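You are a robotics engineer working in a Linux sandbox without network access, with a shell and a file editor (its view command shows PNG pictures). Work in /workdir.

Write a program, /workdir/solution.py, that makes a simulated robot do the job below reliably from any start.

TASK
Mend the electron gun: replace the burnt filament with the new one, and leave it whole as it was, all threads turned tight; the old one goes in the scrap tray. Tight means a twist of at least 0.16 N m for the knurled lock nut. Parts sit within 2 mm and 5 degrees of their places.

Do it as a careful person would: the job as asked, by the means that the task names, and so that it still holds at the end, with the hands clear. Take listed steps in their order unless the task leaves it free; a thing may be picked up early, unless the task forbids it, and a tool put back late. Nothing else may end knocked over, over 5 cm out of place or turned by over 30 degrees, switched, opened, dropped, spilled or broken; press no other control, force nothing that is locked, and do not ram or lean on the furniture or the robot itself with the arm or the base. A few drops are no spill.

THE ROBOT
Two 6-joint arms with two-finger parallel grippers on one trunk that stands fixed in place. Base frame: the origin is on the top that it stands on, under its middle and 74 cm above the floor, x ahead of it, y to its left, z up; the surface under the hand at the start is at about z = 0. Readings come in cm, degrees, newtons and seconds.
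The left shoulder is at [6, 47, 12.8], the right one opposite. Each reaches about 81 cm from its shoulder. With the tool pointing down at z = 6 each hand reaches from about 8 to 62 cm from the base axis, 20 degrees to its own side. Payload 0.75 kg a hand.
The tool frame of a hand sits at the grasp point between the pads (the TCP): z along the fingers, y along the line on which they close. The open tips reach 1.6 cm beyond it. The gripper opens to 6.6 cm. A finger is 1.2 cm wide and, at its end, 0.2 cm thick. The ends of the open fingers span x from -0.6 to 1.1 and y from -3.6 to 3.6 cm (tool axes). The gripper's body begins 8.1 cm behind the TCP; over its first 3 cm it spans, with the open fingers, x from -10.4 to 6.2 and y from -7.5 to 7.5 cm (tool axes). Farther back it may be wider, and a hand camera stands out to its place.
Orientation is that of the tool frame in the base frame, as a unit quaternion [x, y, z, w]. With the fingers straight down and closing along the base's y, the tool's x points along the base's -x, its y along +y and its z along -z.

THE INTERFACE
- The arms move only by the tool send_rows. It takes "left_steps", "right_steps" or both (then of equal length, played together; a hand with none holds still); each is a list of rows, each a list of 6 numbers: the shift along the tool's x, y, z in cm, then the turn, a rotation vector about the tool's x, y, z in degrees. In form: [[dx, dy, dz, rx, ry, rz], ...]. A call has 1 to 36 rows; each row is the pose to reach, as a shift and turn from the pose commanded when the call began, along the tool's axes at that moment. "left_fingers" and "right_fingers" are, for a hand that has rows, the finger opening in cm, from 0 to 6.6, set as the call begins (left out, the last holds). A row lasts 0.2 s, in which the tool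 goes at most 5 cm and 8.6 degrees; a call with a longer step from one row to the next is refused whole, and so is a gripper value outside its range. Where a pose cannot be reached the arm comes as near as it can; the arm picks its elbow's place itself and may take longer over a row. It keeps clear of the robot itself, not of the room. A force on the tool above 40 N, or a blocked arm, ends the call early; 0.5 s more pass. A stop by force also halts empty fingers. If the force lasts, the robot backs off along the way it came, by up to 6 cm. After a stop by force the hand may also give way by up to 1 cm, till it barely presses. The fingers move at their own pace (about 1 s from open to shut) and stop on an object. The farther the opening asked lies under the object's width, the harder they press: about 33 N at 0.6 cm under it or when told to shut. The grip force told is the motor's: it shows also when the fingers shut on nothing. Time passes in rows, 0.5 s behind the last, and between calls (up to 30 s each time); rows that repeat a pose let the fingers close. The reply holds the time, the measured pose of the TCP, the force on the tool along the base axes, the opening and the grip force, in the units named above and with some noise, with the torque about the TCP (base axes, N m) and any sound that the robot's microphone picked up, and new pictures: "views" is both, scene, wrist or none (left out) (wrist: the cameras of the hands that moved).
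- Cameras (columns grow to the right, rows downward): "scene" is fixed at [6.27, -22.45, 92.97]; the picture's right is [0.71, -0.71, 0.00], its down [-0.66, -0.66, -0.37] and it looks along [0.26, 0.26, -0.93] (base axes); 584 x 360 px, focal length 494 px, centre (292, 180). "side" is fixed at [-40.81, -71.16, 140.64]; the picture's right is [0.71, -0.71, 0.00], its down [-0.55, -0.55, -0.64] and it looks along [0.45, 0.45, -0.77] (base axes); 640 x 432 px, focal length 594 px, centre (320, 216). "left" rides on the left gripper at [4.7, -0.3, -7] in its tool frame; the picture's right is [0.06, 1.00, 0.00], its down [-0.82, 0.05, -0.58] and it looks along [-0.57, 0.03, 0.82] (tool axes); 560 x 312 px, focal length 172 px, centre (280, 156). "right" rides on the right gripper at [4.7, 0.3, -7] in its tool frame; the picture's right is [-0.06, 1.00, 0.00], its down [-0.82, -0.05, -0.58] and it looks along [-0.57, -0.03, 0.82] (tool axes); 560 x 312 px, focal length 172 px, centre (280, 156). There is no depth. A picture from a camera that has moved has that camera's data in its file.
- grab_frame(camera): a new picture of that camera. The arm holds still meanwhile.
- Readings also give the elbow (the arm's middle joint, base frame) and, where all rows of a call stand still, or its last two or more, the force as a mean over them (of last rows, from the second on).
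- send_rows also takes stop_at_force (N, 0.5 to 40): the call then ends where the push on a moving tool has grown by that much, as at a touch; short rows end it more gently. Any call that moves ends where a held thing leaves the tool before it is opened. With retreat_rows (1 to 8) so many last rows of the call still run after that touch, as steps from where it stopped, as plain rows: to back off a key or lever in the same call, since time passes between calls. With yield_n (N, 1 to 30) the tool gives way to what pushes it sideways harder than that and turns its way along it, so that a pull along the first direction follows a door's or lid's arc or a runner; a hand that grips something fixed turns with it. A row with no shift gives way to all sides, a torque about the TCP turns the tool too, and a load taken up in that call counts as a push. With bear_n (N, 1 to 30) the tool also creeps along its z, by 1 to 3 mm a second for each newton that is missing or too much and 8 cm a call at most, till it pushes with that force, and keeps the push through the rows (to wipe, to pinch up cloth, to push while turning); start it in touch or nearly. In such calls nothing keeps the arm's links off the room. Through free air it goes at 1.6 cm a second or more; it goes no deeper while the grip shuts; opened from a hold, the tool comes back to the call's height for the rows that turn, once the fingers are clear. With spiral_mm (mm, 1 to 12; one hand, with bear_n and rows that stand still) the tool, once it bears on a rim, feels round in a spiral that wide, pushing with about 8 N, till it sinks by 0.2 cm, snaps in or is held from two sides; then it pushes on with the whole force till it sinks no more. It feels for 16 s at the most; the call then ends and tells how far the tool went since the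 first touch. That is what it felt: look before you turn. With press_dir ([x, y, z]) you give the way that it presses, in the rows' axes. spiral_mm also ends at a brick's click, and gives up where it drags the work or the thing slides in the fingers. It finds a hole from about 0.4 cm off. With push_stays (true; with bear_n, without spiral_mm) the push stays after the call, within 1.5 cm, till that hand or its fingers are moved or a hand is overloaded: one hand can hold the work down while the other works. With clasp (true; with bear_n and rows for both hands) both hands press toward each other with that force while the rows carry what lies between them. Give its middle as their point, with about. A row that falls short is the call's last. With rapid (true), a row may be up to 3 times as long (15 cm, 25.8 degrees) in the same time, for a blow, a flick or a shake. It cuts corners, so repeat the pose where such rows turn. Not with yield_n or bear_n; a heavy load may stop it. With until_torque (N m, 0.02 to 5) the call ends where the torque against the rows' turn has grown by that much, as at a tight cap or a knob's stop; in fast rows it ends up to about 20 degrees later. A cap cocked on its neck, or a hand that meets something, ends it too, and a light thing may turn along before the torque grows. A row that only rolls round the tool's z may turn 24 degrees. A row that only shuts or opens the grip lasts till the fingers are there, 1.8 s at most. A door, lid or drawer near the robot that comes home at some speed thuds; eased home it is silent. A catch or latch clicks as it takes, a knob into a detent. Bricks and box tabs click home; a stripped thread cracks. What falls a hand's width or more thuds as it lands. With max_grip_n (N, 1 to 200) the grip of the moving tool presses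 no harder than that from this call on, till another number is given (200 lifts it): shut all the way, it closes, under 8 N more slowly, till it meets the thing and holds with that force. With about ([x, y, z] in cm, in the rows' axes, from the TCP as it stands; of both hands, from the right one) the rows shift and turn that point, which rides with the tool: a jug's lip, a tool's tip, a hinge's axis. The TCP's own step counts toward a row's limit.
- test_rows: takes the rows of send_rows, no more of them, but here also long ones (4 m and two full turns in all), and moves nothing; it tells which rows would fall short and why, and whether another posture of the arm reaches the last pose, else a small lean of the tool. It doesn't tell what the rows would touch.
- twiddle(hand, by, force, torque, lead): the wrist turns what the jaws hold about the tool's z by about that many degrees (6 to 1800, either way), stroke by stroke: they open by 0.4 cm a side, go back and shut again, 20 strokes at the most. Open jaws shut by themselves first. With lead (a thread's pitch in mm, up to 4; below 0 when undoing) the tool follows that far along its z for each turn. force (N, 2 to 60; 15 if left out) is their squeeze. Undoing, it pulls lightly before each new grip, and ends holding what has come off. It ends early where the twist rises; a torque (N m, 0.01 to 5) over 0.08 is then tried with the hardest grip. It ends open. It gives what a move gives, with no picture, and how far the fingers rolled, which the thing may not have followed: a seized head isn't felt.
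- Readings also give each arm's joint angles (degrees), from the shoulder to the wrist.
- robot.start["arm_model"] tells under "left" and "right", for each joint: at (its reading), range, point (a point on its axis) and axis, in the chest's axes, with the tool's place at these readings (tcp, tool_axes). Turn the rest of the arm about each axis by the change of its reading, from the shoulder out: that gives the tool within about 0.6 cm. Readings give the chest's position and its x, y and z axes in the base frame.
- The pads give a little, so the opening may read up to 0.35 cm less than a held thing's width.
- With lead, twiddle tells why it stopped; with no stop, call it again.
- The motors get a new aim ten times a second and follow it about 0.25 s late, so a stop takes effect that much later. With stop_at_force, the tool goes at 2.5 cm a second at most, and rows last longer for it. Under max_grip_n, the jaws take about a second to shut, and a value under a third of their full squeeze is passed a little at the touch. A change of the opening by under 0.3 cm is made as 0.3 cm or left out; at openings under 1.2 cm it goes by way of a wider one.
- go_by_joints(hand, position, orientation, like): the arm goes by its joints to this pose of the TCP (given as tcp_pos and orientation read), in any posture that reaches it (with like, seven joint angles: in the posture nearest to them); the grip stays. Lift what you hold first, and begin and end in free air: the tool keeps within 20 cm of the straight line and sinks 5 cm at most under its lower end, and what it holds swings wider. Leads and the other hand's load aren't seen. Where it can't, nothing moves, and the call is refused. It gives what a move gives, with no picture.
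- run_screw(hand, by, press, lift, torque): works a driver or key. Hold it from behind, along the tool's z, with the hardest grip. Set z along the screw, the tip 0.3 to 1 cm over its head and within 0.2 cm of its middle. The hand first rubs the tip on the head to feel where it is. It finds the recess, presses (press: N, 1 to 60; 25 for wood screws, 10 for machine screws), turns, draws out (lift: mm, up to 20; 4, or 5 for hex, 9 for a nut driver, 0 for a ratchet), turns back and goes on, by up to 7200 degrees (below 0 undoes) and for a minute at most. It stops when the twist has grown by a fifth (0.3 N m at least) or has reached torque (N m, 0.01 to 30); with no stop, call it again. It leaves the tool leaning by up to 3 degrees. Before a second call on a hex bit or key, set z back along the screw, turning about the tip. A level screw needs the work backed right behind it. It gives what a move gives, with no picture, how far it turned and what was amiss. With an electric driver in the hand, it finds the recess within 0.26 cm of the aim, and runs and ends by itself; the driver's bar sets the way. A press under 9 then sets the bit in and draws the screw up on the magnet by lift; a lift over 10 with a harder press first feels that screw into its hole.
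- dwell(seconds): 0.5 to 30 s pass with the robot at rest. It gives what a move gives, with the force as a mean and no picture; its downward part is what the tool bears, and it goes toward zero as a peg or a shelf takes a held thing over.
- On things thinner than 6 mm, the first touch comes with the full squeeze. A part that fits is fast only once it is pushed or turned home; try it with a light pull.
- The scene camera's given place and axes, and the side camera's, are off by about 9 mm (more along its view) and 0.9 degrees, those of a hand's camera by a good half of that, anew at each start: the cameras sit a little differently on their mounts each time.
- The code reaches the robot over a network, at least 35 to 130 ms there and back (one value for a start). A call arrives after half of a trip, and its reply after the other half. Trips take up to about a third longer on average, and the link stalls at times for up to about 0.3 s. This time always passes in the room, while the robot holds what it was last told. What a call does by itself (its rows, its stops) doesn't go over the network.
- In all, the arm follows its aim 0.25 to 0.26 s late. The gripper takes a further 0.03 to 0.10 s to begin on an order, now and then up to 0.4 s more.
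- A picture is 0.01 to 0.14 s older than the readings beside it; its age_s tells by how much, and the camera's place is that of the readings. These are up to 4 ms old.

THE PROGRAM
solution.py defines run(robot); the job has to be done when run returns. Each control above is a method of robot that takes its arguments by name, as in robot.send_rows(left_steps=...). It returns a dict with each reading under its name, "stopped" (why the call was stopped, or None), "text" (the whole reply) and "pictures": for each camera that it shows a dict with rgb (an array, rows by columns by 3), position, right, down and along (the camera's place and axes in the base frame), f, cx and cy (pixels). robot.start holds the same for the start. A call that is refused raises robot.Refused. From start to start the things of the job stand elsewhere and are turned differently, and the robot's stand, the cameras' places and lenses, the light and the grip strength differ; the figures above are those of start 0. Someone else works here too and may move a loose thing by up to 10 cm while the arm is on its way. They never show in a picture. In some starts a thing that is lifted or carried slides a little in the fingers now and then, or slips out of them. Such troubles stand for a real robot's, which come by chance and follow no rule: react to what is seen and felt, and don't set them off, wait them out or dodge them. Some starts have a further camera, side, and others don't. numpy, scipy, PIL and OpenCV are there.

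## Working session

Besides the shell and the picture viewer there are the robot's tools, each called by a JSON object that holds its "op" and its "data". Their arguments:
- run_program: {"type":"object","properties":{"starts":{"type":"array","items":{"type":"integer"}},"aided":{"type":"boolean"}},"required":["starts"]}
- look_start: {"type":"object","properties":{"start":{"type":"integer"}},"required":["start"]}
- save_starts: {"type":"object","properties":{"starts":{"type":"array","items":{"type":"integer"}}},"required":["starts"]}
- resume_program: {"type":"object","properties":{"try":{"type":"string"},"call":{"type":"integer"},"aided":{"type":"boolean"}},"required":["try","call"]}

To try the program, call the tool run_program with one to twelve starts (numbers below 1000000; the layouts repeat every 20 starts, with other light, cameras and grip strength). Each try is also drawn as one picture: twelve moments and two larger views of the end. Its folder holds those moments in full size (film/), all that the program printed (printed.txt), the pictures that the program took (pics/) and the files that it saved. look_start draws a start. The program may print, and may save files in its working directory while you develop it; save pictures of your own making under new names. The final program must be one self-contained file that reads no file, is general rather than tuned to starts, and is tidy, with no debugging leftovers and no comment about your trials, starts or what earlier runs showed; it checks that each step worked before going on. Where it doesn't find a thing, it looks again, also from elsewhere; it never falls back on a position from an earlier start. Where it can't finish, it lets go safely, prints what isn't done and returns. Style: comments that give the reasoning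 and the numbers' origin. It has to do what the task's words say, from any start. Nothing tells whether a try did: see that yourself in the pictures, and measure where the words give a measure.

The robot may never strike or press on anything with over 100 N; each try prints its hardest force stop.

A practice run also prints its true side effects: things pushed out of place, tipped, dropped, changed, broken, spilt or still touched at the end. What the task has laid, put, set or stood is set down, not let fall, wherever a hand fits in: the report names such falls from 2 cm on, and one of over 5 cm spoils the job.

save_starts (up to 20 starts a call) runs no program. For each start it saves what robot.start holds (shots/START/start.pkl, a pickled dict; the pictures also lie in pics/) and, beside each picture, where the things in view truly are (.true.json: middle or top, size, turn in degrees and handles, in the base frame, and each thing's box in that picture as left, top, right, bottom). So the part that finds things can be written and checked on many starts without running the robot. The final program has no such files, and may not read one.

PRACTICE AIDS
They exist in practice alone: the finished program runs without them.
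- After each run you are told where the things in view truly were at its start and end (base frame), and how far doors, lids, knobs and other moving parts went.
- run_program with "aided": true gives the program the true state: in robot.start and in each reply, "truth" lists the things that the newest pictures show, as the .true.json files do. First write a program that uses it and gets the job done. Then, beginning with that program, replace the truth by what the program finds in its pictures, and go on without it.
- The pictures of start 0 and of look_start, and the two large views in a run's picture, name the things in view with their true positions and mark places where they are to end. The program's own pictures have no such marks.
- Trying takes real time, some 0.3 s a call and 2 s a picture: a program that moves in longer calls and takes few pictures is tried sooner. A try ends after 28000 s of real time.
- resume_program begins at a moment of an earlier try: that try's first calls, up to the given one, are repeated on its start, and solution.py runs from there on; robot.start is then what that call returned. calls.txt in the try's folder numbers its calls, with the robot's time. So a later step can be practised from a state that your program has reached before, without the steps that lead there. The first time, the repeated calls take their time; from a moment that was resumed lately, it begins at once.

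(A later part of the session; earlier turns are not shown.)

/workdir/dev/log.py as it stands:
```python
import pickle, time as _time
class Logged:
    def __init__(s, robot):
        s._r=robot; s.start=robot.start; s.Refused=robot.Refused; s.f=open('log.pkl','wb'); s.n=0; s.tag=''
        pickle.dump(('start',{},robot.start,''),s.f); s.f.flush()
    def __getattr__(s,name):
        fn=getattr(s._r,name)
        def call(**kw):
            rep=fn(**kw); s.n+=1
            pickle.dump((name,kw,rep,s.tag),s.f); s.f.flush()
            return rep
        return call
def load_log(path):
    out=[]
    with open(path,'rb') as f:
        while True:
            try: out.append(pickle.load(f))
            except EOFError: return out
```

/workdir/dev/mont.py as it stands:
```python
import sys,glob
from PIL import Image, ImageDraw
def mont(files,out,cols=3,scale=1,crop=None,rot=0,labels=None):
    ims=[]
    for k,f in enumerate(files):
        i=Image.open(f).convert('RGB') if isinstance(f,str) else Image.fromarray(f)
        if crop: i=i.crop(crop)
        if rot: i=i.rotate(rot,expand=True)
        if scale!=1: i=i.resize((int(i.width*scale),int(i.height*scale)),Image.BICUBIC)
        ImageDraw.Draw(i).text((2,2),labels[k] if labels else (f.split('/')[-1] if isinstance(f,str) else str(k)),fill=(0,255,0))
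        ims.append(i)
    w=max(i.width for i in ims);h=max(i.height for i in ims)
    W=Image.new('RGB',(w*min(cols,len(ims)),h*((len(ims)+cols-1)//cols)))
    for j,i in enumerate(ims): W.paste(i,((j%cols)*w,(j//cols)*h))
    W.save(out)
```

```bash
cd /workdir; grep -v '^left\|^chest\|^right_\|^right j' runs/005_start0/printed.txt | cut -c1-170 | sed 's/  */ /g; s/\[ /[/g'
```

```text
go t 2.4 e [0.15 0.08 -0.32] p [23.15 -11.92 13.68] dR [-0.5 0.2 0.3] f [4. 7.8 0.4] [-0.07, 0.06, 0.07] q [63.9 8.4 97. 0. 75.1 63.6]
dwell t 3.4 e [0.15 0.07 -0.32] p [23.15 -11.93 13.68] dR [-0.5 0.2 0.3] f [4.2 7.6 0.3] [-0.08, 0.06, 0.06] q [63.9 8.4 97. 0. 75.1 63.6]
dwell t 5.0 e [0.14 0.06 -0.32] p [23.14 -11.94 13.68] dR [-0.5 0.2 0.3] f [4.5 7.4 0.9] [-0.06, 0.07, 0.09] q [63.9 8.3 97. 0. 75.1 63.6]
dwell t 7.5 e [0.12 0.04 -0.31] p [23.12 -11.96 13.69] dR [-0.5 0.2 0.3] f [4. 6.5 0.4] [-0.04, 0.06, 0.03] q [64. 8.3 97.1 0. 75.1 63.6]
dwell t 12.1 e [0.1 0.01 -0.28] p [23.1 -11.99 13.72] dR [-0.5 0.2 0.3] f [3.5 5.4 -0.3] [-0.05, 0.05, 0.07] q [64. 8.2 97.2 0. 75. 63.6]
dwell t 20.6 e [0.07 -0.02 -0.24] p [23.07 -12.02 13.76] dR [-0.3 0.1 0.3] f [1.6 4.3 -0.3] [-0.02, 0.07, 0.06] q [64. 8.1 97.3 0. 75. 63.6]
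[0, 0, -0.15] t 21.4 e [0.11 0.1 -0.08] p [23.11 -11.9 13.77] dR [0. -0. 0.3] f [2.5 5.3 1.6] [-0.1, 0.08, 0.04] q [64. 8.1 97.3 0. 74.7 63.6]
[0, 0, -0.15] t 22.2 e [0.12 0.14 0.05] p [23.12 -11.86 13.75] dR [0.1 -0.1 0.3] f [3.5 3.6 2.5] [-0.04, 0.09, 0.04] q [64. 8.1 97.3 0. 74.5 63.7]
[0, 0, -0.15] t 22.9 e [0.1 0.06 0.03] p [23.1 -11.94 13.58] dR [0.1 -0.1 0.3] f [3.1 5.3 2.1] [-0.07, 0.09, 0.07] q [64. 8.1 97.6 0. 74.3 63.7]
[0, 0, -0.15] t 23.7 e [0.11 0.09 0.14] p [23.11 -11.91 13.54] dR [0.2 -0.1 0.3] f [2.4 3.9 1.9] [-0.06, 0.07, 0.08] q [64. 8.1 97.7 0. 74.1 63.7]
[0, 0, -0.15] t 24.5 e [0.12 0.11 0.24] p [23.12 -11.89 13.49] dR [0.2 -0.2 0.3] f [1.6 3.5 1.7] [-0.05, 0.06, 0.01] q [64. 8.1 97.8 0. 73.8 63.7]
[0, 0, -0.15] t 25.2 e [0.13 0.11 0.34] p [23.13 -11.89 13.44] dR [0.3 -0.2 0.3] f [1.8 4. 3. ] [-0.07, 0.07, 0.03] q [64. 8.1 97.9 0. 73.7 63.7]
[0, 0, -0.15] t 26.0 e [0.11 0.11 0.37] p [23.11 -11.89 13.32] dR [0.5 -0.2 0.3] f [1.4 2.9 2. ] [-0.08, 0.08, -0.04] q [64. 8.1 98.1 0. 73.4 63.7]
[0, 0, -0.15] t 26.8 e [0.09 0.01 0.26] p [23.09 -11.99 13.06] dR [0.3 -0.2 0.3] f [2.2 5. 2.5] [-0.06, 0.09, 0.06] q [64. 8.1 98.6 0. 72.9 63.7]
[0, 0, -0.15] t 27.5 e [0.11 0.07 0.41] p [23.11 -11.93 13.06] dR [0.5 -0.3 0.3] f [1. 0.3 2.1] [-0.11, 0.07, -0.02] q [64. 8.1 98.7 0. 72.7 63.7]
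[0, 0, -0.15] t 28.3 e [0.1 0.08 0.4 ] p [23.1 -11.92 12.9 ] dR [0.6 -0.3 0.3] f [1.7 2. 2.6] [-0.06, 0.06, 0.03] q [64. 8.1 98.9 0. 72.4 63.7]
[0, 0, 0.15] t 29.0 e [0.09 0.05 0.24] p [23.09 -11.95 12.89] dR [0.5 -0.3 0.3] f [-0.4 -1. 1. ] [0.11, -0.03, 0.06] q [64. 8.1 99. 0. 72.5 63.7]
[0, 0, 0.15] t 29.8 e [0.05 -0.04 0.09] p [23.05 -12.04 12.89] dR [0.3 -0.2 0.3] f [-1.3 -3.5 -0.6] [0.1, 0.0, 0.09] q [64. 8.1 99. 0. 72.6 63.7]
[0, 0, 0.15] t 30.6 e [-0. -0.14 -0.04] p [23. -12.14 12.91] dR [0. -0.1 0.3] f [-0.6 -1.7 -0.9] [0.09, -0.03, 0.03] q [64. 8.1 98.9 0. 72.9 63.7]
[0, 0, 0.15] t 31.3 e [-0.06 -0.23 -0.2 ] p [22.94 -12.23 12.9 ] dR [-0.3 0.1 0.3] f [-1.2 -3.1 -3.1] [0.1, 0.0, 0.0] q [64. 8.1 98.9 0. 73.3 63.7]
[0, 0, 0.15] t 32.1 e [-0.09 -0.28 -0.33] p [22.91 -12.28 12.92] dR [-0.5 0.2 0.3] f [-1.1 -3.6 -2.9] [0.08, 0.0, 0.05] q [64. 8.1 98.9 0. 73.5 63.7]
[0, 0, 0.15] t 32.9 e [-0.07 -0.29 -0.4 ] p [22.93 -12.29 13. ] dR [-0.6 0.2 0.3] f [0.1 -3. -2.4] [0.11, -0.03, 0.08] q [64. 8.1 98.7 0. 73.8 63.7]
[0, 0, 0.15] t 33.6 e [-0.06 -0.26 -0.45] p [22.94 -12.26 13.1 ] dR [-0.5 0.2 0.3] f [-2.3 -3.6 -3.3] [0.09, -0.01, 0.02] q [64. 8.1 98.6 0. 74. 63.7]
[0, 0, 0.15] t 34.4 e [-0.08 -0.28 -0.53] p [22.92 -12.28 13.17] dR [-0.7 0.3 0.3] f [0. -1.7 -3.8] [0.09, -0.02, 0.0] q [64. 8.1 98.4 0. 74.2 63.7]
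[0, 0, 0.15] t 35.2 e [-0.07 -0.24 -0.51] p [22.93 -12.24 13.34] dR [-0.7 0.3 0.3] f [-2. -2.1 -4.1] [0.1, 0.0, 0.0] q [64. 8.1 98.1 0. 74.5 63.7]
[0, 0, 0.15] t 35.9 e [-0.06 -0.22 -0.49] p [22.94 -12.22 13.51] dR [-0.7 0.3 0.3] f [-0.5 -1.5 -3. ] [0.13, -0.01, 0.07] q [64. 8.1 97.8 0. 74.9 63.7]
[0.1, 0, 0] t 36.7 e [-0.13 -0.2 -0.45] p [22.97 -12.2 13.55] dR [-0.7 0.3 0.3] f [-1.7 -2.4 -4. ] [0.1, -0.03, 0.0] q [64. 8.1 97.7 0. 75. 63.7]
[0.1, 0, 0] t 37.5 e [-0.22 -0.19 -0.43] p [22.98 -12.19 13.57] dR [-0.6 0.3 0.3] f [-1.9 -2.1 -3.6] [0.01, 0.0, -0.04] q [64. 8. 97.7 0. 75. 63.7]
[0.1, 0, 0] t 38.2 e [-0.19 -0.18 -0.35] p [23.11 -12.18 13.65] dR [-0.5 0.2 0.2] f [-1.4 -2.9 -3.7] [0.09, -0.02, -0.07] q [63.9 8. 97.5 0. 75. 63.6]
[0.1, 0, 0] t 39.0 e [-0.25 -0.09 -0.25] p [23.15 -12.09 13.75] dR [-0.3 0.1 0.2] f [-3.2 -4.3 -3.5] [0.08, -0.03, -0.04] q [63.8 8. 97.3 0. 75. 63.6]
[0.1, 0, 0] t 39.7 e [-0.24 -0.14 -0.17] p [23.26 -12.14 13.83] dR [-0.3 0.1 0.2] f [-2.9 -3.9 -2.7] [0.08, -0.03, -0.07] q [63.7 8. 97.2 0. 75.2 63.4]
[0.1, 0, 0] t 40.5 e [-0.26 -0.17 -0.16] p [23.34 -12.17 13.84] dR [-0.3 0.1 0.2] f [-3.3 -6.2 -1. ] [-0.01, -0.03, -0.09] q [63.6 8. 97.2 0. 75.2 63.3]
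[-0.1, 0, 0] t 41.3 e [-0.15 -0.16 -0.15] p [23.35 -12.16 13.85] dR [-0.3 0.1 0.2] f [-2.4 -4. -2. ] [-0.01, 0.02, -0.07] q [63.6 8. 97.1 0. 75.2 63.3]
[-0.1, 0, 0] t 42.0 e [-0.05 -0.17 -0.14] p [23.35 -12.17 13.86] dR [-0.3 0.1 0.2] f [-1. -3.4 -1.7] [0.07, 0.0, -0.01] q [63.6 8. 97.1 0. 75.2 63.3]
[-0.1, 0, 0] t 42.8 e [0.05 -0.16 -0.13] p [23.35 -12.16 13.87] dR [-0.3 0.1 0.2] f [-0.2 1.2 -0.3] [0.05, 0.0, 0.03] q [63.6 8. 97.1 0. 75.2 63.3]
[-0.1, 0, 0] t 43.6 e [0.16 -0.14 -0.12] p [23.36 -12.14 13.88] dR [-0.2 0.1 0.2] f [3. 2.8 -0.1] [-0.06, 0.04, 0.02] q [63.6 8. 97.1 0. 75.1 63.3]
[-0.1, 0, 0] t 44.3 e [0.19 -0.07 -0.12] p [23.29 -12.07 13.88] dR [-0.2 0.1 0.2] f [2.6 4.2 0.5] [-0.07, 0.03, 0.12] q [63.7 8. 97.1 0. 75.1 63.4]
[-0.1, 0, 0] t 45.1 e [0.2 -0.03 -0.11] p [23.2 -12.03 13.89] dR [-0.2 -0. 0.2] f [2.6 3.7 0.8] [-0.07, 0.03, 0.09] q [63.8 8. 97.1 0. 75.1 63.6]
[0, 0.1, 0] t 45.9 e [0.15 -0.11 -0.11] p [23.15 -12.01 13.89] dR [-0.2 -0. 0.2] f [0.4 0.7 -1.1] [-0.01, 0.02, 0.11] q [63.9 8. 97.1 0. 75.1 63.7]
[0, 0.1, 0] t 46.6 e [0.13 -0.22 -0.12] p [23.13 -12.02 13.88] dR [-0.2 -0. 0.2] f [-0.9 -2.4 -1.5] [0.05, 0.01, 0.06] q [63.9 8. 97.1 0. 75.1 63.7]
[0, 0.1, 0] t 47.4 e [0.1 -0.25 -0.08] p [23.1 -11.95 13.92] dR [-0.2 -0. 0.2] f [-1.6 -5.9 -2. ] [0.1, -0.03, 0.1] q [64. 8. 97. 0. 75.1 63.8]
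[0, 0.1, 0] t 48.1 e [0.1 -0.33 -0.06] p [23.1 -11.93 13.94] dR [-0.2 -0. 0.2] f [-2.6 -6.4 -2.7] [0.08, 0.0, 0.09] q [64. 8. 97. 0. 75.2 63.8]
[0, 0.1, 0] t 48.9 e [0.08 -0.32 -0.02] p [23.08 -11.82 13.98] dR [0. -0. 0.2] f [-2.6 -7.4 -1.6] [0.09, 0.02, 0.06] q [64.1 8.1 96.8 0. 75.2 63.9]
[0, 0.1, 0] t 49.7 e [0.1 -0.32 0.02] p [23.1 -11.72 14.02] dR [0. -0. 0.2] f [-2.6 -7.9 -2.1] [0.05, -0.01, 0.07] q [64.2 8.3 96.4 0. 75.3 64. ]
[0, 0.1, 0] t 50.5 e [0.1 -0.4 0.04] p [23.1 -11.7 14.04] dR [0. -0.1 0.2] f [-2.9 -8.3 -1.8] [0.14, 0.04, 0.08] q [64.2 8.3 96.4 0. 75.3 64. ]
[0, 0.1, 0] t 51.2 e [0.11 -0.34 -0.01] p [23.11 -11.54 13.99] dR [0. -0. 0.2] f [-3.1 -7.7 -1.8] [0.11, 0.02, 0.07] q [64.3 8.6 96.1 0. 75.3 64.1]
[0, -0.1, 0] t 52.0 e [0.1 -0.23 -0.01] p [23.1 -11.53 13.99] dR [-0.1 -0. 0.2] f [-1.8 -4.6 -2.1] [0.1, -0.05, 0.11] q [64.3 8.6 96.1 0. 75.4 64.1]
[0, -0.1, 0] t 52.8 e [0.1 -0.12 -0. ] p [23.1 -11.52 14. ] dR [0. -0. 0.2] f [-0.3 -1.4 -0.2] [-0.07, 0.04, 0.02] q [64.3 8.6 96.1 0. 75.4 64.1]
[0, -0.1, 0] t 53.5 e [0.11 0. -0. ] p [23.11 -11.5 14. ] dR [0. -0.1 0.2] f [0.5 1.7 1.8] [-0.1, 0.05, 0.03] q [64.3 8.6 96.1 0. 75.3 64.1]
[0, -0.1, 0] t 54.3 e [0.11 0.1 -0.01] p [23.11 -11.5 13.99] dR [0. -0.1 0.2] f [1.9 2.3 0.3] [-0.1, 0.05, 0.01] q [64.3 8.6 96.1 0. 75.3 64.1]
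[0, -0.1, 0] t 55.0 e [0.11 0.19 -0.01] p [23.11 -11.51 13.99] dR [0. -0.1 0.2] f [2.4 4.4 1.1] [0.05, 0.02, -0.05] q [64.3 8.6 96.1 0. 75.3 64.1]
[0, -0.1, 0] t 55.8 e [0.06 0.19 -0.12] p [23.06 -11.61 13.88] dR [-0.2 -0. 0.2] f [3.2 6.6 1.7] [-0.08, 0.05, -0.03] q [64.3 8.6 96.3 0. 75.3 64.1]
[0, -0.1, 0] t 56.6 e [0.01 0.18 -0.22] p [23.01 -11.72 13.78] dR [-0.5 0.1 0.2] f [3. 7.9 0.6] [-0.08, 0.02, -0.07] q [64.3 8.6 96.6 0. 75.2 64.1]
[0, -0.1, 0] t 57.4 e [-0.03 0.18 -0.29] p [22.97 -11.82 13.71] dR [-0.5 0.1 0.2] f [3.7 9.6 1.4] [-0.07, 0.02, -0.08] q [64.3 8.4 97. 0. 75.1 64.1]
slow t 62.1 e [0.1 0.33 0.55] p [23.1 -11.67 4.55] dR [0.7 -0.3 0.2] f [0.8 1.5 4.3] [-0.07, 0.05, -0.06] q [64.2 14.9 106.8 0. 57.6 63.9]
slow t 65.5 e [0.12 0.3 0.58] p [23.12 -11.7 3.58] dR [0.6 -0.3 0.2] f [0.4 0.9 3.6] [-0.11, 0.1, -0.04] q [64.2 15.8 107.5 -0.1 56. 63.9]
down t 66.6 e [0.11 0.31 0.55] p [23.11 -11.69 3.25] dR [0.6 -0.3 0.2] f [-0.3 1.5 2.4] [-0.09, 0.11, -0.06] q [64.2 16.2 107.7 -0.1 55.4 63.9]
down t 67.8 e [0.13 0.36 0.57] p [23.13 -11.64 2.97] dR [0.7 -0.3 0.2] f [-0.2 0.7 2.7] [-0.07, 0.08, -0.05] q [64.2 16.5 107.8 -0.1 54.9 63.9]
down t 69.0 e [0.12 0.29 0.56] p [23.12 -11.71 2.66] dR [0.6 -0.3 0.2] f [1.4 1.7 2.4] [-0.06, 0.07, -0.04] q [64.2 16.8 108.1 -0.1 54.4 63.9]
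down t 70.1 e [0.13 0.29 0.53] p [23.13 -11.71 2.33] dR [0.6 -0.3 0.2] f [0. 1.6 3.4] [-0.06, 0.07, -0.05] q [64.2 17.2 108.3 -0.1 53.8 63.9]
down t 71.3 e [0.14 0.35 0.5 ] p [23.14 -11.65 2. ] dR [0.6 -0.3 0.2] f [0.5 1.2 2.4] [-0.02, 0.09, -0.07] q [64.1 17.6 108.4 -0.1 53.3 63.9]
down t 72.5 e [0.18 0.38 0.55] p [23.18 -11.62 1.75] dR [0.7 -0.3 0.2] f [0.3 1.1 3.2] [-0.06, 0.08, -0.08] q [64.1 17.9 108.5 -0.1 52.9 63.9]
down t 73.6 e [0.16 0.39 0.79] p [23.16 -11.61 1.69] dR [0.7 -0.3 0.2] f [-2. 0.3 10.5] [-0.04, 0.16, 0.03] q [64.1 18. 108.5 -0.1 52.7 63.9]
down t 74.8 e [0.16 0.41 1.09] p [23.16 -11.59 1.69] dR [0.8 -0.5 0.2] f [-1.3 -0.7 16. ] [-0.11, 0.26, 0.05] q [64.2 17.9 108.6 0. 52.5 63.9]
down t 76.0 e [0.16 0.4 1.38] p [23.16 -11.6 1.68] dR [0.9 -0.5 0.2] f [-1. -3.8 18.7] [-0.24, 0.3, 0.05] q [64.2 17.9 108.6 0. 52.5 63.9]
down t 77.1 e [0.18 0.48 1.69] p [23.18 -11.52 1.69] dR [1.1 -0.6 0.2] f [-1.9 -4. 25.4] [-0.74, 0.36, 0.01] q [64.2 17.8 108.7 0. 52.1 63.9]
down t 78.3 e [0.18 0.5 1.99] p [23.18 -11.5 1.69] dR [1.1 -0.7 0.2] f [-3.1 -5.4 31.4] [-0.91, 0.49, 0.01] q [64.2 17.8 108.7 0. 52. 63.9]
down t 79.5 e [0.17 0.52 2.29] p [23.17 -11.48 1.69] dR [1.3 -0.7 0.2] f [-3.7 -5. 36.5] [-1.14, 0.57, -0.01] q [64.2 17.8 108.8 0. 51.9 63.9]
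SHORT t: 80.7
stops so far: 1, the hardest at 44 N
stopped in row 3 (right hand): the force on the tool passed its limit at 44 N (the readings are from after the stop); the commanded pose is now the measured one ['stopped
down t 80.7 e [0. 0. 0.] p [23.18 -11.56 1.7 ] dR [0. 0. 0.] f [0. -1.2 1.6] [0.01, -0.08, -0.04] q [64.2 17.8 108.8 0. 52.1 63.9]
down t 82.0 e [0. 0.01 0.3 ] p [23.18 -11.55 1.7 ] dR [0. 0. 0.] f [-1.4 -2.7 5.3] [-0.26, 0.05, 0.04] q [64.2 17.8 108.8 0. 52. 63.9]
up t 83.4 e [-0.2 -0.34 -0.93] p [22.98 -11.9 5.47] dR [-0.8 0.5 0. ] f [0.2 -0.3 -4.9] [0.05, -0.09, -0.01] q [64.1 13.8 106.3 0.1 59.6 63.9]
stop t 87.8 e [0.1 0.28 0.37] p [23.28 -11.28 1.77] dR [0.8 -0.3 0. ] f [0.2 0.5 2.6] [-0.12, 0.01, -0.03] q [64.1 17.8 108.7 0.1 51.5 63.8]
t: 87.8
stops so far: 1, the hardest at 44 N
up t 89.1 e [-0.2 -0.32 -0.75] p [22.98 -11.88 3.65] dR [-0.8 0.5 0. ] f [-0.7 -0.4 -5.1] [0.09, -0.09, 0.0] q [64.1 15.6 107.6 0.1 56.5 63.8]
near t 92.1 e [0.14 0.34 0.44] p [23.32 -11.22 2.14] dR [0.7 -0.3 -0. ] f [0.5 1.2 3.4] [-0.09, -0.01, 0.01] q [64.1 17.5 108.3 0.1 52.2 63.8]
bear t 93.7 e [0.17 0.43 0.02] p [23.35 -11.13 1.72] dR [0.9 -0.3 0. ] f [0.3 0.5 12.8] [-0.38, 0.21, -0.01] q [64.1 18. 108.4 0.2 51.4 63.8]
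bear t 95.2 e [0.16 0.44 0.03] p [23.34 -11.12 1.73] dR [1. -0.3 -0.1] f [-1.7 -1.7 18.6] [-0.53, 0.28, -0.07] q [64.1 18. 108.5 0.2 51.2 63.8]
t: 95.2
stops so far: 1, the hardest at 44 N
still t 96.2 e [0.16 0.43 0.03] p [23.34 -11.13 1.73] dR [1. -0.3 -0.1] f [-1. -1.5 17.5] [-0.54, 0.32, -0.08] q [64.1 17.9 108.5 0.2 51.2 63.8]
up t 97.6 e [-0.1 -0.22 -1.79] p [23.08 -11.78 2.91] dR [-0.8 0.5 0. ] f [-0.7 -1.6 -5.2] [0.08, 0.01, -0.02] q [64.1 16.6 107.8 0.1 55.3 63.8]
```

```bash
cd /workdir
cat > dev/a_head.py <<'E'
import itertools

import cv2
import numpy as np
from scipy import ndimage
from scipy.optimize import least_squares
from scipy.spatial.transform import Rotation

UP = np.array([0.0, 0.0, 1.0])
DOWN = np.diag([-1.0, 1.0, -1.0])   # tool axes with the fingers down, closing along y
TIP = 1.6                           # the fingertips reach this far beyond the TCP


class Trouble(Exception):
    """A step did not work."""


def turn(rotvec):
    """Rotation matrix of a rotation vector in degrees."""
    return cv2.Rodrigues(np.radians(np.asarray(rotvec, float)))[0]


def angles(matrix):
    """Rotation vector, in degrees, of a rotation matrix."""
    return Rotation.from_matrix(matrix).as_rotvec(degrees=True)


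def upright(yaw):
    """Tool axes with the fingers down and the hand camera looking towards `yaw`."""
    return turn(UP * yaw) @ DOWN


def unit(v):
    return v / np.linalg.norm(v, axis=-1, keepdims=True)


def wrap(angle, period=360.0):
    return (angle + period / 2) % period - period / 2


def at(xy, z):
    return np.array([xy[0], xy[1], z], float)

E
cat > dev/b_arm.py <<'E'

# ------------------------------------------------------------------ the arms

class Arm:
    """One arm, steered in joint space so that friction and offsets can be made up for."""

    JOINTS = [0, 1, 3, 4, 5, 6]     # the third of the seven readings is a dummy
    # A joint trails its aim by this many degrees while it slides (friction over stiffness).
    SLACK = np.array([0.16, 0.75, 0.70, 0.25, 0.30, 0.25])

    def __init__(self, robot, side):
        self.robot, self.side = robot, side
        model = robot.start["arm_model"][side]
        chest = at((0, 0), robot.start["chest position"][2])
        self.zero = np.array(model["at"])[self.JOINTS]
        self.limits = np.array(model["range"])[self.JOINTS]
        self.axes = unit(np.array(model["axis"])[self.JOINTS])
        self.points = np.array(model["point"])[self.JOINTS] + chest
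        self.home = np.array(model["tcp"]) + chest, Rotation.from_matrix(np.array(model["tool_axes"]).T).as_matrix()
        self.offset = np.zeros(6)               # true joint angle minus its reading
        self.take(robot.start)
        self.aim = self.q.copy()                # the commanded pose, as joint angles
        self.lag = np.array([-self.SLACK, self.SLACK])   # aim minus angle, sliding down and up
        self.opening = self.width

    def fk(self, q, jacobian=False):
        R, t, lines = np.eye(3), np.zeros(3), []
        for axis, point, angle in zip(self.axes, self.points, q - self.zero):
            lines.append((R @ axis, R @ point + t))
            step = turn(axis * angle)
            t = t + R @ (point - step @ point)
            R = R @ step
        p = R @ self.home[0] + t
        if not jacobian:
            return p, R @ self.home[1]
        axes, points = np.array(lines).transpose(1, 0, 2)
        return p, R @ self.home[1], np.vstack([np.radians(np.cross(axes, p - points)).T, axes.T])

    def ik(self, p, R, q):
        """Joint angles near q that give the pose, or None."""
        q = np.array(q, float)
        for _ in range(40):
            here, axes, J = self.fk(q, True)
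            miss = np.r_[p - here, angles(R @ axes.T)]
            if np.abs(miss).max() < 1e-3:
                return q
            step = np.linalg.solve(J.T @ J + 1e-6 * np.eye(6), J.T @ miss)
            q += step / max(1.0, np.abs(step).max() / 15)
        return None

    def take(self, reply):
        """Keep a reply's readings. The TCP is told more finely than the joints, so it sets q."""
        self.reply = reply
        q = np.array(reply[self.side + "_joint angles"])[self.JOINTS]
        p, R, J = self.fk(q, True)
        self.q = q + np.linalg.solve(J[:3].T @ J[:3] + 0.1 * np.eye(6),
                                     J[:3].T @ (np.array(reply[self.side + "_tcp_pos"]) - p))
        self.force = np.array(reply.get(self.side + "_mean force", reply[self.side + "_force"]))
        self.torque = np.array(reply[self.side + "_ft_torque"])
        self.width = reply[self.side + "_width"]

    @property
    def pose(self):
        """Where the tool truly is."""
        return self.fk(self.q + self.offset)

    def solve(self, p, R, seed=None):
        """Joint readings at which the tool truly has this pose, or None if out of reach."""
        q = self.ik(p, R, (self.q if seed is None else seed) + self.offset)
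        if q is None:
            return None
        q = q - self.offset
        # Below 22 degrees the elbow is nearly stretched and the rows start to fall short.
        if q[2] < 22 or (q < self.limits[:, 0] + 3).any() or (q > self.limits[:, 1] - 3).any():
            return None
        return q

    def send(self, aims, fingers=None, **options):
        """Play commanded joint angles as rows. False if the robot ended the call early."""
        for first in range(0, len(aims), 36):
            p0, R0 = self.fk(self.aim)
            batch = aims[first:first + 36]
            rows = [np.r_[R0.T @ (p - p0), angles(R0.T @ R)].tolist() for p, R in map(self.fk, batch)]
            call = {self.side + "_steps": rows, **options}
            if fingers is not None and first == 0:
                call[self.side + "_fingers"] = self.opening = float(fingers)
            self.take(self.robot.send_rows(**call))
            if self.reply["stopped"] or "out of reach" in self.reply["text"]:
                self.aim = self.q.copy()
                self.lag = self.lag - self.lag.mean(0)
                return False
            self.aim = np.array(batch[-1])
        return True

    def track(self, path, learn=True, **options):
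        """Lead the joints along a path: each aim runs ahead by the lag of the way it moves."""
        start, lead, aims = self.q, self.aim - self.q, []
        way = np.zeros(6)
        for k, q in enumerate(path):
            ahead = path[min(k + 1, len(path) - 1)] - (path[k - 1] if k else start)
            way = np.where(np.abs(ahead) > 0.004, np.sign(ahead), way)
            new = np.select([way < 0, way > 0], self.lag, lead)
            if k == 0 and np.abs(new - lead).max() > 0.2:
                aims.append(start + lead + 0.85 * (new - lead))     # take up the slack first
            lead = new
            aims.append(q + lead)
        done = self.send(aims + aims[-1:], **options)
        if done and learn:
            for j in np.flatnonzero(way):
                seen, row = self.aim[j] - self.q[j], int(way[j] > 0)
                moved = abs(self.q[j] - start[j]) > 0.03
                if moved or way[j] * (seen - self.lag[row, j]) > 0:
                    change = np.clip(seen - self.lag[row, j], -0.6, 0.6)
                    self.lag[row, j] += 0.6 * change
                    self.lag[1 - row, j] += 0.15 * change
        return done

    def line(self, p, R, step=2.5, spin=7.0):
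        """Joint path of a straight move that eases in and out."""
        p0, R0 = self.pose
        swing = angles(R @ R0.T)
        length = max(np.linalg.norm(p - p0) / step, np.linalg.norm(swing) / spin, 1e-6)
        if length <= 2:
            shares = np.linspace(0, 1, int(np.ceil(length)) + 1)[1:]
        else:
            speeds = np.r_[0.5, np.ones(int(np.ceil(length - 1.25))), 0.5, 0.2, 0.05]
            shares = np.cumsum(speeds) / speeds.sum()
        path, q = [], self.q
        for s in shares:
            q = self.solve(p0 + s * (p - p0), turn(swing * s) @ R0, q)
            if q is None:
                raise Trouble(f"the {self.side} arm cannot reach {np.round(p, 1)}")
            path.append(q)
        return path

    def move(self, p, R=None, step=2.5, **options):
        R = self.pose[1] if R is None else R
        if not self.track(self.line(np.asarray(p, float), R, step), **options):
            raise Trouble(f"the {self.side} arm was stopped: {self.reply['stopped']}")

    def settle(self, p, R, sideways=0.025, height=0.06, tilt=0.5):
        """Creep to a pose. The wrist, which has the finest steps, takes out the last of the miss."""
        scale = 1 / np.array([sideways, sideways, height, tilt, tilt, tilt])
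        for _ in range(9):
            here, axes, J = self.fk(self.q + self.offset, True)
            miss = np.r_[p - here, angles(R @ axes.T)] * scale
            if np.abs(miss).max() < 1:
                return True
            for joints in ([3, 4], [3, 4, 5], [1, 3, 4, 5], [0, 1, 3, 4, 5], [0, 1, 2, 3, 4, 5]):
                A = J[:, joints] * scale[:, None]
                change = np.linalg.lstsq(A, miss, rcond=None)[0]
                if np.abs(miss - A @ change).max() < 0.75:
                    break
            q = self.q.copy()
            q[joints] += np.where(np.abs(change) > 0.02, change, 0)
            if np.abs(change).max() > 2:
                self.move(p, R, step=1.0)
            else:
                self.track([q])
        return False

    def fingers(self, opening, **options):
        self.send([self.aim] * 2, fingers=opening, **options)

    def look(self):
        return self.robot.grab_frame(camera=self.side)["pictures"][self.side]

E
cat > dev/build.sh <<'E'
#!/bin/bash
# usage: build.sh body.py  (dev build with logging)
cd /workdir; cat dev/[a-k]_*.py dev/log.py $1 > solution.py
E
chmod +x dev/build.sh
cat > /tmp/body.py <<'E'
np.set_printoptions(suppress=True,linewidth=200,precision=2)
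def run(robot):
    robot=Logged(robot)
    A=Arm(robot,'right')
    rng=np.random.default_rng(0)
    for k in range(8):
        p=np.array([23,-14,12.])+rng.uniform(-4,4,3); R=upright(rng.uniform(0,90))
        A.move(p,R); e0=A.pose[0]-p; n=robot.n
        ok=A.settle(p,R); n=robot.n-n
        print(k,e0,ok,n,A.pose[0]-p,angles(A.pose[1]@R.T),A.lag.ravel())
        E=[]
        for i in range(6):
            p=p-UP*.3; A.move(p,R,step=.15); E.append(np.r_[A.pose[0]-p,A.force[2]])
        print('   ',(np.array(E)*[100,100,100,1]).round().astype(int).tolist())
E
dev/build.sh /tmp/body.py
```

```text
(no output)
```

{"op": "run_program", "data": {"starts": [0,1]}}

```text
start 0: the program ran to its end; ended at 160 s after 107 calls; force stops 0; side effects: none; picture: runs/006_start0/film.png
truly, at the start (base frame, cm): new filament middle [31.5, -6.7, 1.5], turned -143.0 degrees; dust cap middle [23.0, -0.5, 9.3], turned -90.0 degrees; knurled lock nut middle [23.0, -0.5, 7.3], turned -90.0 degrees; scrap top [36.1, 7.0, 0.4], turned -90.0 degrees; leaflet middle [55.2, -6.0, 13.3], turned -88.0 degrees; filament holder middle [24.0, 13.5, 0.8], turned -91.0 degrees; scrap tray middle [36.1, 7.0, 1.3], turned -90.0 degrees
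truly, at the end (base frame, cm): new filament middle [31.5, -6.7, 1.5], turned -143.0 degrees; dust cap middle [23.0, -0.5, 9.3], turned -90.0 degrees; knurled lock nut middle [23.0, -0.5, 7.3], turned -90.0 degrees; scrap top [36.1, 7.0, 0.4], turned -90.0 degrees; scrap tray middle [36.1, 7.0, 1.3], turned -90.0 degrees; filament holder middle [24.0, 13.5, 0.8], turned -91.0 degrees; leaflet middle [55.2, -6.0, 13.3], turned -88.0 degrees
0 [ 0.  -0.2 -0. ] False 9 [ 0.07 -0.01 -0.  ] [ 0.56 -0.27 -0.17] [-0.22 -0.41 -0.65  0.08  0.03 -0.23  0.11  0.73  0.46  0.32  0.25  0.3 ]
    [[1, -11, -1, -2], [-17, -1, -14, 2], [-5, 0, -13, 3], [-3, -5, 2, 3], [-1, -4, 3, 3], [-1, -4, -13, 3]]
1 [ 0.08  0.03 -0.02] True 3 [0.01 0.   0.  ] [-0.07  0.14 -0.03] [-0.22 -0.47 -0.65  0.07 -0.07 -0.08  0.13  0.46  0.32  0.39  0.23  0.33]
    [[5, -3, -5, 3], [-8, -3, 6, 3], [-6, 2, 3, 4], [4, 4, 5, 3], [-2, 6, 8, 3], [-8, -3, -11, 3]]
2 [ 0.04 -0.01  0.07] False 9 [-0.09  0.05  0.  ] [-0.27  0.09  0.03] [-0.33 -0.49 -0.56  0.35  0.08 -0.42  0.06  0.62  0.33  0.53  0.2   0.12]
    [[-13, -2, -2, 1], [-2, -6, -9, 3], [6, -7, -19, 3], [-7, -3, -3, 4], [-4, 2, 10, 3], [-1, 4, 2, 2]]
3 [0.01 0.   0.19] False 9 [-0.03 -0.03 -0.17] [0.01 0.17 0.17] [-0.25 -0.37 -0.62 -0.17  0.09 -0.14  0.23  0.72  0.08  0.2   0.21  0.21]
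    [[-3, -1, 8, 3], [1, 4, 1, 3], [1, -3, -8, 3], [-6, 6, -4, 3], [-2, -12, -10, 0], [8, -1, -2, 1]]
4 [-0.02 -0.18 -0.06] False 9 [ 0.04  0.03 -0.05] [-0.09 -0.09  0.15] [-0.33 -0.35 -0.86  0.18  0.3  -0.14  0.06  0.73 -0.09  0.28  0.5   0.33]
    [[1, -2, 10, 3], [5, -4, -7, 2], [3, -2, 3, 3], [-6, 2, -12, 1], [-2, 7, 10, 4], [-5, -7, -4, 3]]
5 [ 0.02 -0.11  0.08] True 2 [-0.01 -0.   -0.05] [ 0.18  0.13 -0.04] [-0.36 -0.3  -0.84  0.18  0.09 -0.33  0.12  0.66 -0.    0.34  0.31  0.03]
    [[0, 4, 12, 4], [-8, 5, 5, 3], [-1, 1, 8, 3], [1, 1, -11, 4], [1, 2, 0, 3], [14, -4, 2, 4]]
6 [-0.02 -0.08 -0.18] True 1 [-0.02  0.   -0.  ] [0.18 0.15 0.16] [-0.33 -0.33 -0.95  0.24  0.13 -0.31  0.1   0.71 -0.    0.27  0.32 -0.03]
    [[-2, -1, 8, 3], [-5, 4, -2, 3], [0, -10, -2, 4], [3, -3, -2, 2], [1, 13, 6, 1], [0, -1, -19, 2]]
7 [ 0.04 -0.01  0.13] False 9 [ 0.04 -0.01  0.02] [-0.51 -0.08 -0.05] [-0.43 -0.34 -0.93  0.21  0.05 -0.62  0.12  0.73 -0.02  0.56  0.21  0.3 ]
    [[3, 4, 8, 1], [-3, 1, -15, 2], [-2, 4, -11, 2], [-1, 7, 11, 1], [5, -1, -5, 3], [7, 3, -1, 3]]

start 1: the program ran to its end; ended at 168 s after 109 calls; force stops 0; side effects: none; picture: runs/006_start1/film.png
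truly, at the start (base frame, cm): new filament middle [32.3, -2.4, 1.5], turned -5.0 degrees; dust cap middle [23.0, -0.5, 9.3], turned -90.0 degrees; knurled lock nut middle [23.0, -0.5, 7.3], turned -90.0 degrees; scrap top [36.0, 22.6, 0.4], turned -84.0 degrees; leaflet middle [53.5, -10.6, 13.3], turned -84.0 degrees; filament holder middle [23.1, 17.3, 0.8], turned -82.0 degrees; scrap tray middle [36.0, 22.6, 1.3], turned -84.0 degrees
truly, at the end (base frame, cm): new filament middle [32.3, -2.4, 1.5], turned -5.0 degrees; dust cap middle [23.0, -0.5, 9.3], turned -90.0 degrees; knurled lock nut middle [23.0, -0.5, 7.3], turned -90.0 degrees; scrap top [36.0, 22.6, 0.4], turned -84.0 degrees; leaflet middle [53.5, -10.6, 13.3], turned -84.0 degrees; filament holder middle [23.1, 17.3, 0.8], turned -82.0 degrees; scrap tray middle [36.0, 22.6, 1.3], turned -84.0 degrees
0 [ 0.09 -0.12 -0.27] False 9 [-0.05 -0.1  -0.03] [-0.48  0.34  0.13] [-0.2  -0.59 -0.61  0.15  0.1  -0.4   0.14  0.46  0.23  0.45  0.4   0.09]
    [[7, 10, 5, 3], [-2, -1, 6, 3], [-3, -5, 13, 3], [0, 2, -6, 4], [-2, 2, 5, 2], [6, -3, 4, 3]]
1 [-0.01 -0.05 -0.2 ] True 8 [0.01 0.01 0.04] [-0.03  0.13 -0.13] [-0.11 -0.72 -0.56  0.28 -0.06 -0.2   0.19  0.49  0.45  0.33  0.04  0.05]
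    [[-5, -3, -16, 3], [-3, -3, -1, 3], [-6, -9, -19, 1], [5, 12, 13, 1], [0, 3, -6, 2], [1, -3, 11, 4]]
2 [-0.07  0.15  0.1 ] False 9 [0.05 0.13 0.22] [ 0.44 -0.04  0.06] [-0.36 -0.5  -0.48  0.22  0.27 -0.39  0.03  0.48  0.45  0.47  0.27  0.19]
    [[-11, -22, -24, 3], [-3, 7, -11, 0], [1, 5, 11, 2], [-1, -6, 0, 3], [5, -8, 4, 2], [3, 3, -12, 2]]
3 [-0.09  0.04 -0.13] True 3 [-0.02  0.01  0.01] [ 0.46 -0.22  0.04] [-0.33 -0.53 -0.53 -0.08  0.22 -0.52  0.02  0.26  0.29  0.24  0.26  0.06]
    [[-4, -23, -2, 1], [6, 1, 15, 3], [-4, 2, 7, 4], [7, -6, 7, 2], [7, 9, -7, 2], [-3, -4, -10, 0]]
4 [ 0.01 -0.23 -0.05] False 9 [ 0.01 -0.03 -0.12] [-0.63  0.23  0.04] [-0.35 -0.8  -0.64  0.08 -0.15 -0.45  0.11  0.28  0.35  0.37  0.01  0.01]
    [[11, 16, 10, 0], [0, -16, -15, 1], [-1, 6, 4, -1], [-3, -7, 1, 3], [-3, -6, 1, 1], [9, 8, 4, 3]]
5 [0.1  0.03 0.08] True 2 [-0.02  0.02  0.  ] [ 0.48 -0.2   0.14] [-0.21 -0.57 -0.75  0.26  0.23 -0.54  0.1   0.43  0.15  0.37  0.38 -0.03]
    [[0, -2, 7, 3], [4, 3, 4, 3], [-7, -12, -12, 3], [-3, -12, 1, -2], [-3, 4, -4, 1], [1, 13, 13, 3]]
6 [ 0.06 -0.08 -0.09] True 4 [ 0.01  0.01 -0.02] [-0.31 -0.26  0.36] [-0.15 -0.57 -0.82  0.29  0.32 -0.18  0.14  0.49  0.05  0.64  0.42  0.04]
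    [[-11, 21, 12, 3], [-16, 3, -15, 3], [-3, -11, -2, 2], [10, -4, -3, 2], [-2, 10, 15, 1], [-5, 1, -7, 3]]
7 [0.12 0.04 0.1 ] False 9 [-0.02 -0.02 -0.08] [ 0.25  0.07 -0.08] [-0.27 -0.65 -0.56  0.1   0.28 -0.29  0.19  0.44  0.36  0.31  0.5  -0.18]
    [[-11, -5, -8, 3], [-1, -12, -1, 3], [8, 4, 13, 4], [-6, 1, -8, 2], [-1, 7, -4, 3], [-2, 5, -3, 3]]
```

```bash
cd /workdir; ls runs; head -c 1500 runs/*6_start0/printed.txt | sed 's/  */ /g'
```

```text
002_start0
003_start0
004_start0
005_start0
006_start0
006_start1
0 [ 0. -0.2 -0. ] False 9 [ 0.07 -0.01 -0. ] [ 0.56 -0.27 -0.17] [-0.22 -0.41 -0.65 0.08 0.03 -0.23 0.11 0.73 0.46 0.32 0.25 0.3 ]
 [[1, -11, -1, -2], [-17, -1, -14, 2], [-5, 0, -13, 3], [-3, -5, 2, 3], [-1, -4, 3, 3], [-1, -4, -13, 3]]
1 [ 0.08 0.03 -0.02] True 3 [0.01 0. 0. ] [-0.07 0.14 -0.03] [-0.22 -0.47 -0.65 0.07 -0.07 -0.08 0.13 0.46 0.32 0.39 0.23 0.33]
 [[5, -3, -5, 3], [-8, -3, 6, 3], [-6, 2, 3, 4], [4, 4, 5, 3], [-2, 6, 8, 3], [-8, -3, -11, 3]]
2 [ 0.04 -0.01 0.07] False 9 [-0.09 0.05 0. ] [-0.27 0.09 0.03] [-0.33 -0.49 -0.56 0.35 0.08 -0.42 0.06 0.62 0.33 0.53 0.2 0.12]
 [[-13, -2, -2, 1], [-2, -6, -9, 3], [6, -7, -19, 3], [-7, -3, -3, 4], [-4, 2, 10, 3], [-1, 4, 2, 2]]
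3 [0.01 0. 0.19] False 9 [-0.03 -0.03 -0.17] [0.01 0.17 0.17] [-0.25 -0.37 -0.62 -0.17 0.09 -0.14 0.23 0.72 0.08 0.2 0.21 0.21]
 [[-3, -1, 8, 3], [1, 4, 1, 3], [1, -3, -8, 3], [-6, 6, -4, 3], [-2, -12, -10, 0], [8, -1, -2, 1]]
4 [-0.02 -0.18 -0.06] False 9 [ 0.04 0.03 -0.05] [-0.09 -0.09 0.15] [-0.33 -0.35 -0.86 0.18 0.3 -0.14 0.06 0.73 -0.09 0.28 0.5 0.33]
 [[1, -2, 10, 3], [5, -4, -7, 2], [3, -2, 3, 3], [-6, 2, -12, 1], [-2, 7, 10, 4], [-5, -7, -4, 3]]
5 [ 0.02 -0.11 0.08] True 2 [-0.01 -0. -0.05] [ 0.18 0.13 -0.04] [-0.36 -0.3 -0.84 0.18 0.09 -0.33 0.12 0.66 -0. 0.34 0.31 0.03]
 [[0, 4, 12, 4], [-8, 5, 5, 3], [-1, 1, 8, 3], [1, 1, -11, 4], [1, 2, 0, 3], [14, -4, 2, 4]]
6 [-0.02 -0.08 -0.18] True 1 [-0.02 
```

```bash
cd /workdir; cat > dev/replay.py <<'E'
import sys,glob,types; sys.path.insert(0,'/workdir/dev')
from log import *
def load_solution(extra=''):
    m=types.ModuleType('sol'); src=''.join(open(f).read() for f in sorted(glob.glob('/workdir/dev/[a-k]_*.py')))
    exec(compile(src+extra,'sol','exec'),m.__dict__); m.np.set_printoptions(suppress=True,linewidth=200,precision=2); return m
class Fake:
    def __init__(s,start): s.start=start
E
cat > /tmp/j.py <<'E'
import sys; sys.path.insert(0,'/workdir/dev')
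from replay import *
S=load_solution(); np=S.np
Lg=load_log('runs/006_start0/log.pkl'); A=S.Arm(Fake(Lg[0][2]),'right')
cp,cR=A.fk(A.aim); qc=A.aim.copy(); t=0
for i,(n,kw,rep,tag) in enumerate(Lg[1:42]):
    r=np.array(kw['right_steps'][-1]); cp=cp+cR@r[:3]; cR=cR@S.turn(r[3:])
    q0=A.q.copy(); c0=qc; A.take(rep); qc=A.ik(cp,cR,A.q)
    f=lambda v:' '.join('%5.2f'%x for x in v[:5])
    if i>0: print(i,len(kw['right_steps']),'dc',f(qc-c0),'| dq',f(A.q-q0),'| lag',f(qc-A.q))
E
python3 /tmp/j.py
```

```text
1 3 dc -0.33  1.58 -1.49  0.57  0.69 | dq -0.01  0.82 -0.93  0.50  0.84 | lag -0.22  0.55 -0.59  0.27  0.17
2 3 dc  0.00 -1.16  0.00 -0.41  0.16 | dq  0.00  0.01 -0.10  0.00  0.20 | lag -0.22 -0.61 -0.50 -0.14  0.13
3 2 dc -0.00 -0.02 -0.00 -0.10  0.07 | dq -0.00 -0.11 -0.03 -0.00 -0.02 | lag -0.22 -0.53 -0.47 -0.24  0.22
4 2 dc -0.00 -0.00 -0.00 -0.09  0.08 | dq  0.02 -0.01 -0.05 -0.49  0.27 | lag -0.24 -0.52 -0.42  0.16  0.03
5 3 dc -0.03 -0.19  1.16  0.57 -0.71 | dq -0.04 -0.07  0.22  0.58 -0.40 | lag -0.23 -0.64  0.52  0.15 -0.29
6 2 dc  0.00  0.00 -0.00 -0.35  0.07 | dq  0.02 -0.10  0.06 -0.29  0.04 | lag -0.25 -0.53  0.47  0.09 -0.26
7 3 dc -0.00  1.24  0.00  0.18 -0.14 | dq  0.01  0.08  0.20 -0.09 -0.19 | lag -0.26  0.62  0.27  0.36 -0.20
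8 3 dc  0.00 -1.37  0.00  0.07 -0.28 | dq  0.01 -0.45  0.22  0.10 -0.62 | lag -0.27 -0.30  0.05  0.32  0.13
9 3 dc -0.00  1.12 -0.00 -0.00 -0.01 | dq -0.21  0.05  0.12  0.20 -0.23 | lag -0.06  0.77 -0.06  0.13  0.35
10 7 dc  0.31  0.54 -0.73 -0.10  0.07 | dq  0.10  0.62 -0.18 -0.20  0.50 | lag  0.15  0.69 -0.61  0.23 -0.07
11 7 dc  0.02  0.24  1.40  0.26 -0.82 | dq  0.19  0.44  0.34  0.29 -0.69 | lag -0.02  0.49  0.45  0.19 -0.20
12 4 dc -0.37  0.14  0.27 -0.19 -0.66 | dq -0.11  0.17  0.38 -0.10 -0.90 | lag -0.28  0.46  0.34  0.10  0.03
13 4 dc -0.03  0.21  0.21 -0.03 -0.46 | dq -0.08  0.05  0.27  0.01 -0.40 | lag -0.23  0.61  0.28  0.06 -0.03
14 7 dc  0.31  0.35  0.20 -0.03 -0.55 | dq -0.00  0.35  0.14 -0.00 -0.39 | lag  0.08  0.61  0.34  0.03 -0.18
15 7 dc  0.02  0.31  0.27 -0.03 -0.64 | dq  0.00  0.51  0.31  0.00 -0.70 | lag  0.10  0.42  0.30 -0.00 -0.13
16 14 dc  1.93  4.23 -20.24 -0.08 15.08 | dq  1.87  4.21 -19.31 -0.11 14.79 | lag  0.16  0.44 -0.63  0.03  0.17
17 2 dc -0.00  0.00 -0.00  0.36  0.12 | dq  0.00  0.03 -0.05  0.00  0.00 | lag  0.16  0.41 -0.59  0.39  0.29
18 2 dc  0.00  0.00 -0.00  0.10  0.17 | dq  0.00  0.02 -0.06  0.10  0.22 | lag  0.16  0.39 -0.53  0.38  0.24
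19 2 dc  0.00  0.00 -0.00  0.03  0.09 | dq  0.01 -0.01 -0.01  0.00  0.10 | lag  0.15  0.39 -0.52  0.41  0.23
20 7 dc  0.04  0.12  1.35 -0.44 -1.02 | dq  0.03  0.01  0.68 -0.19 -0.91 | lag  0.17  0.51  0.15  0.16  0.13
21 4 dc  0.02  0.19  0.27  0.33 -0.40 | dq  0.03  0.04  0.33  0.27 -0.30 | lag  0.15  0.66  0.09  0.22  0.03
22 7 dc  0.00  0.26  0.29 -0.30 -0.54 | dq  0.04  0.37  0.14 -0.08 -0.36 | lag  0.11  0.55  0.25 -0.00 -0.15
23 7 dc -0.37  0.15  0.42 -0.06 -0.64 | dq -0.02  0.13  0.37 -0.21 -0.74 | lag -0.24  0.57  0.30  0.15 -0.05
24 8 dc -0.02  0.17  0.41  0.26 -0.51 | dq -0.06  0.17  0.29  0.32 -0.39 | lag -0.20  0.58  0.42  0.09 -0.18
25 8 dc  0.38  0.18  0.44 -0.22 -0.59 | dq  0.03  0.28  0.59 -0.03 -0.60 | lag  0.15  0.48  0.27 -0.10 -0.17
26 15 dc  2.80 -4.30 -3.27 -0.06  5.86 | dq  2.92 -3.36 -2.51 -0.49  5.67 | lag  0.03 -0.46 -0.50  0.33  0.02
27 3 dc -0.00  1.08 -0.00 -0.01  0.00 | dq -0.01  0.02 -0.08  0.10  0.01 | lag  0.04  0.60 -0.42  0.22  0.01
28 3 dc  0.00  0.10  0.00  0.03  0.20 | dq  0.02  0.00 -0.00  0.01 -0.00 | lag  0.02  0.70 -0.42  0.24  0.21
29 3 dc -0.00  0.08 -0.00  0.00  0.07 | dq -0.00  0.07 -0.02 -0.20  0.00 | lag  0.02  0.71 -0.40  0.44  0.28
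30 3 dc  0.00  0.05  0.00 -0.02  0.10 | dq  0.01  0.19  0.02  0.21  0.22 | lag  0.01  0.57 -0.41  0.21  0.15
31 3 dc -0.00 -1.13 -0.00 -0.07 -0.41 | dq  0.00 -0.03 -0.01 -0.20 -0.40 | lag  0.01 -0.53 -0.40  0.34  0.14
32 3 dc -0.00 -0.05  0.00  0.05  0.41 | dq -0.01 -0.08 -0.01 -0.00  0.68 | lag  0.02 -0.50 -0.39  0.39 -0.13
33 2 dc  0.00  0.00 -0.00  0.11 -0.25 | dq  0.02 -0.03  0.01  0.01 -0.48 | lag -0.00 -0.47 -0.40  0.49  0.09
34 2 dc  0.00  0.00 -0.00  0.06  0.06 | dq -0.01  0.04 -0.06 -0.01 -0.09 | lag  0.01 -0.51 -0.33  0.56  0.24
35 3 dc -0.38  1.14 -0.00  0.40  0.22 | dq  0.02  0.01  0.04  0.41  0.23 | lag -0.40  0.63 -0.38  0.54  0.23
36 7 dc -0.10 -1.18  1.38  0.02 -1.05 | dq  0.01 -0.01  0.64  0.01 -0.63 | lag -0.50 -0.55  0.36  0.56 -0.18
37 7 dc -0.11  1.24  0.42  0.02 -0.70 | dq -0.32  0.18  0.49  0.29 -0.70 | lag -0.29  0.51  0.30  0.29 -0.18
38 4 dc  0.49  0.08  0.37 -0.23 -0.60 | dq -0.01  0.05  0.70 -0.20 -1.02 | lag  0.20  0.54 -0.04  0.26  0.24
39 2 dc  0.09  0.14  0.18 -0.03 -0.31 | dq  0.19 -0.02  0.31 -0.00 -0.39 | lag  0.10  0.70 -0.17  0.23  0.32
40 4 dc -0.48  0.25  0.22 -0.03 -0.40 | dq -0.01  0.17  0.10 -0.00 -0.29 | lag -0.37  0.77 -0.05  0.20  0.21
```

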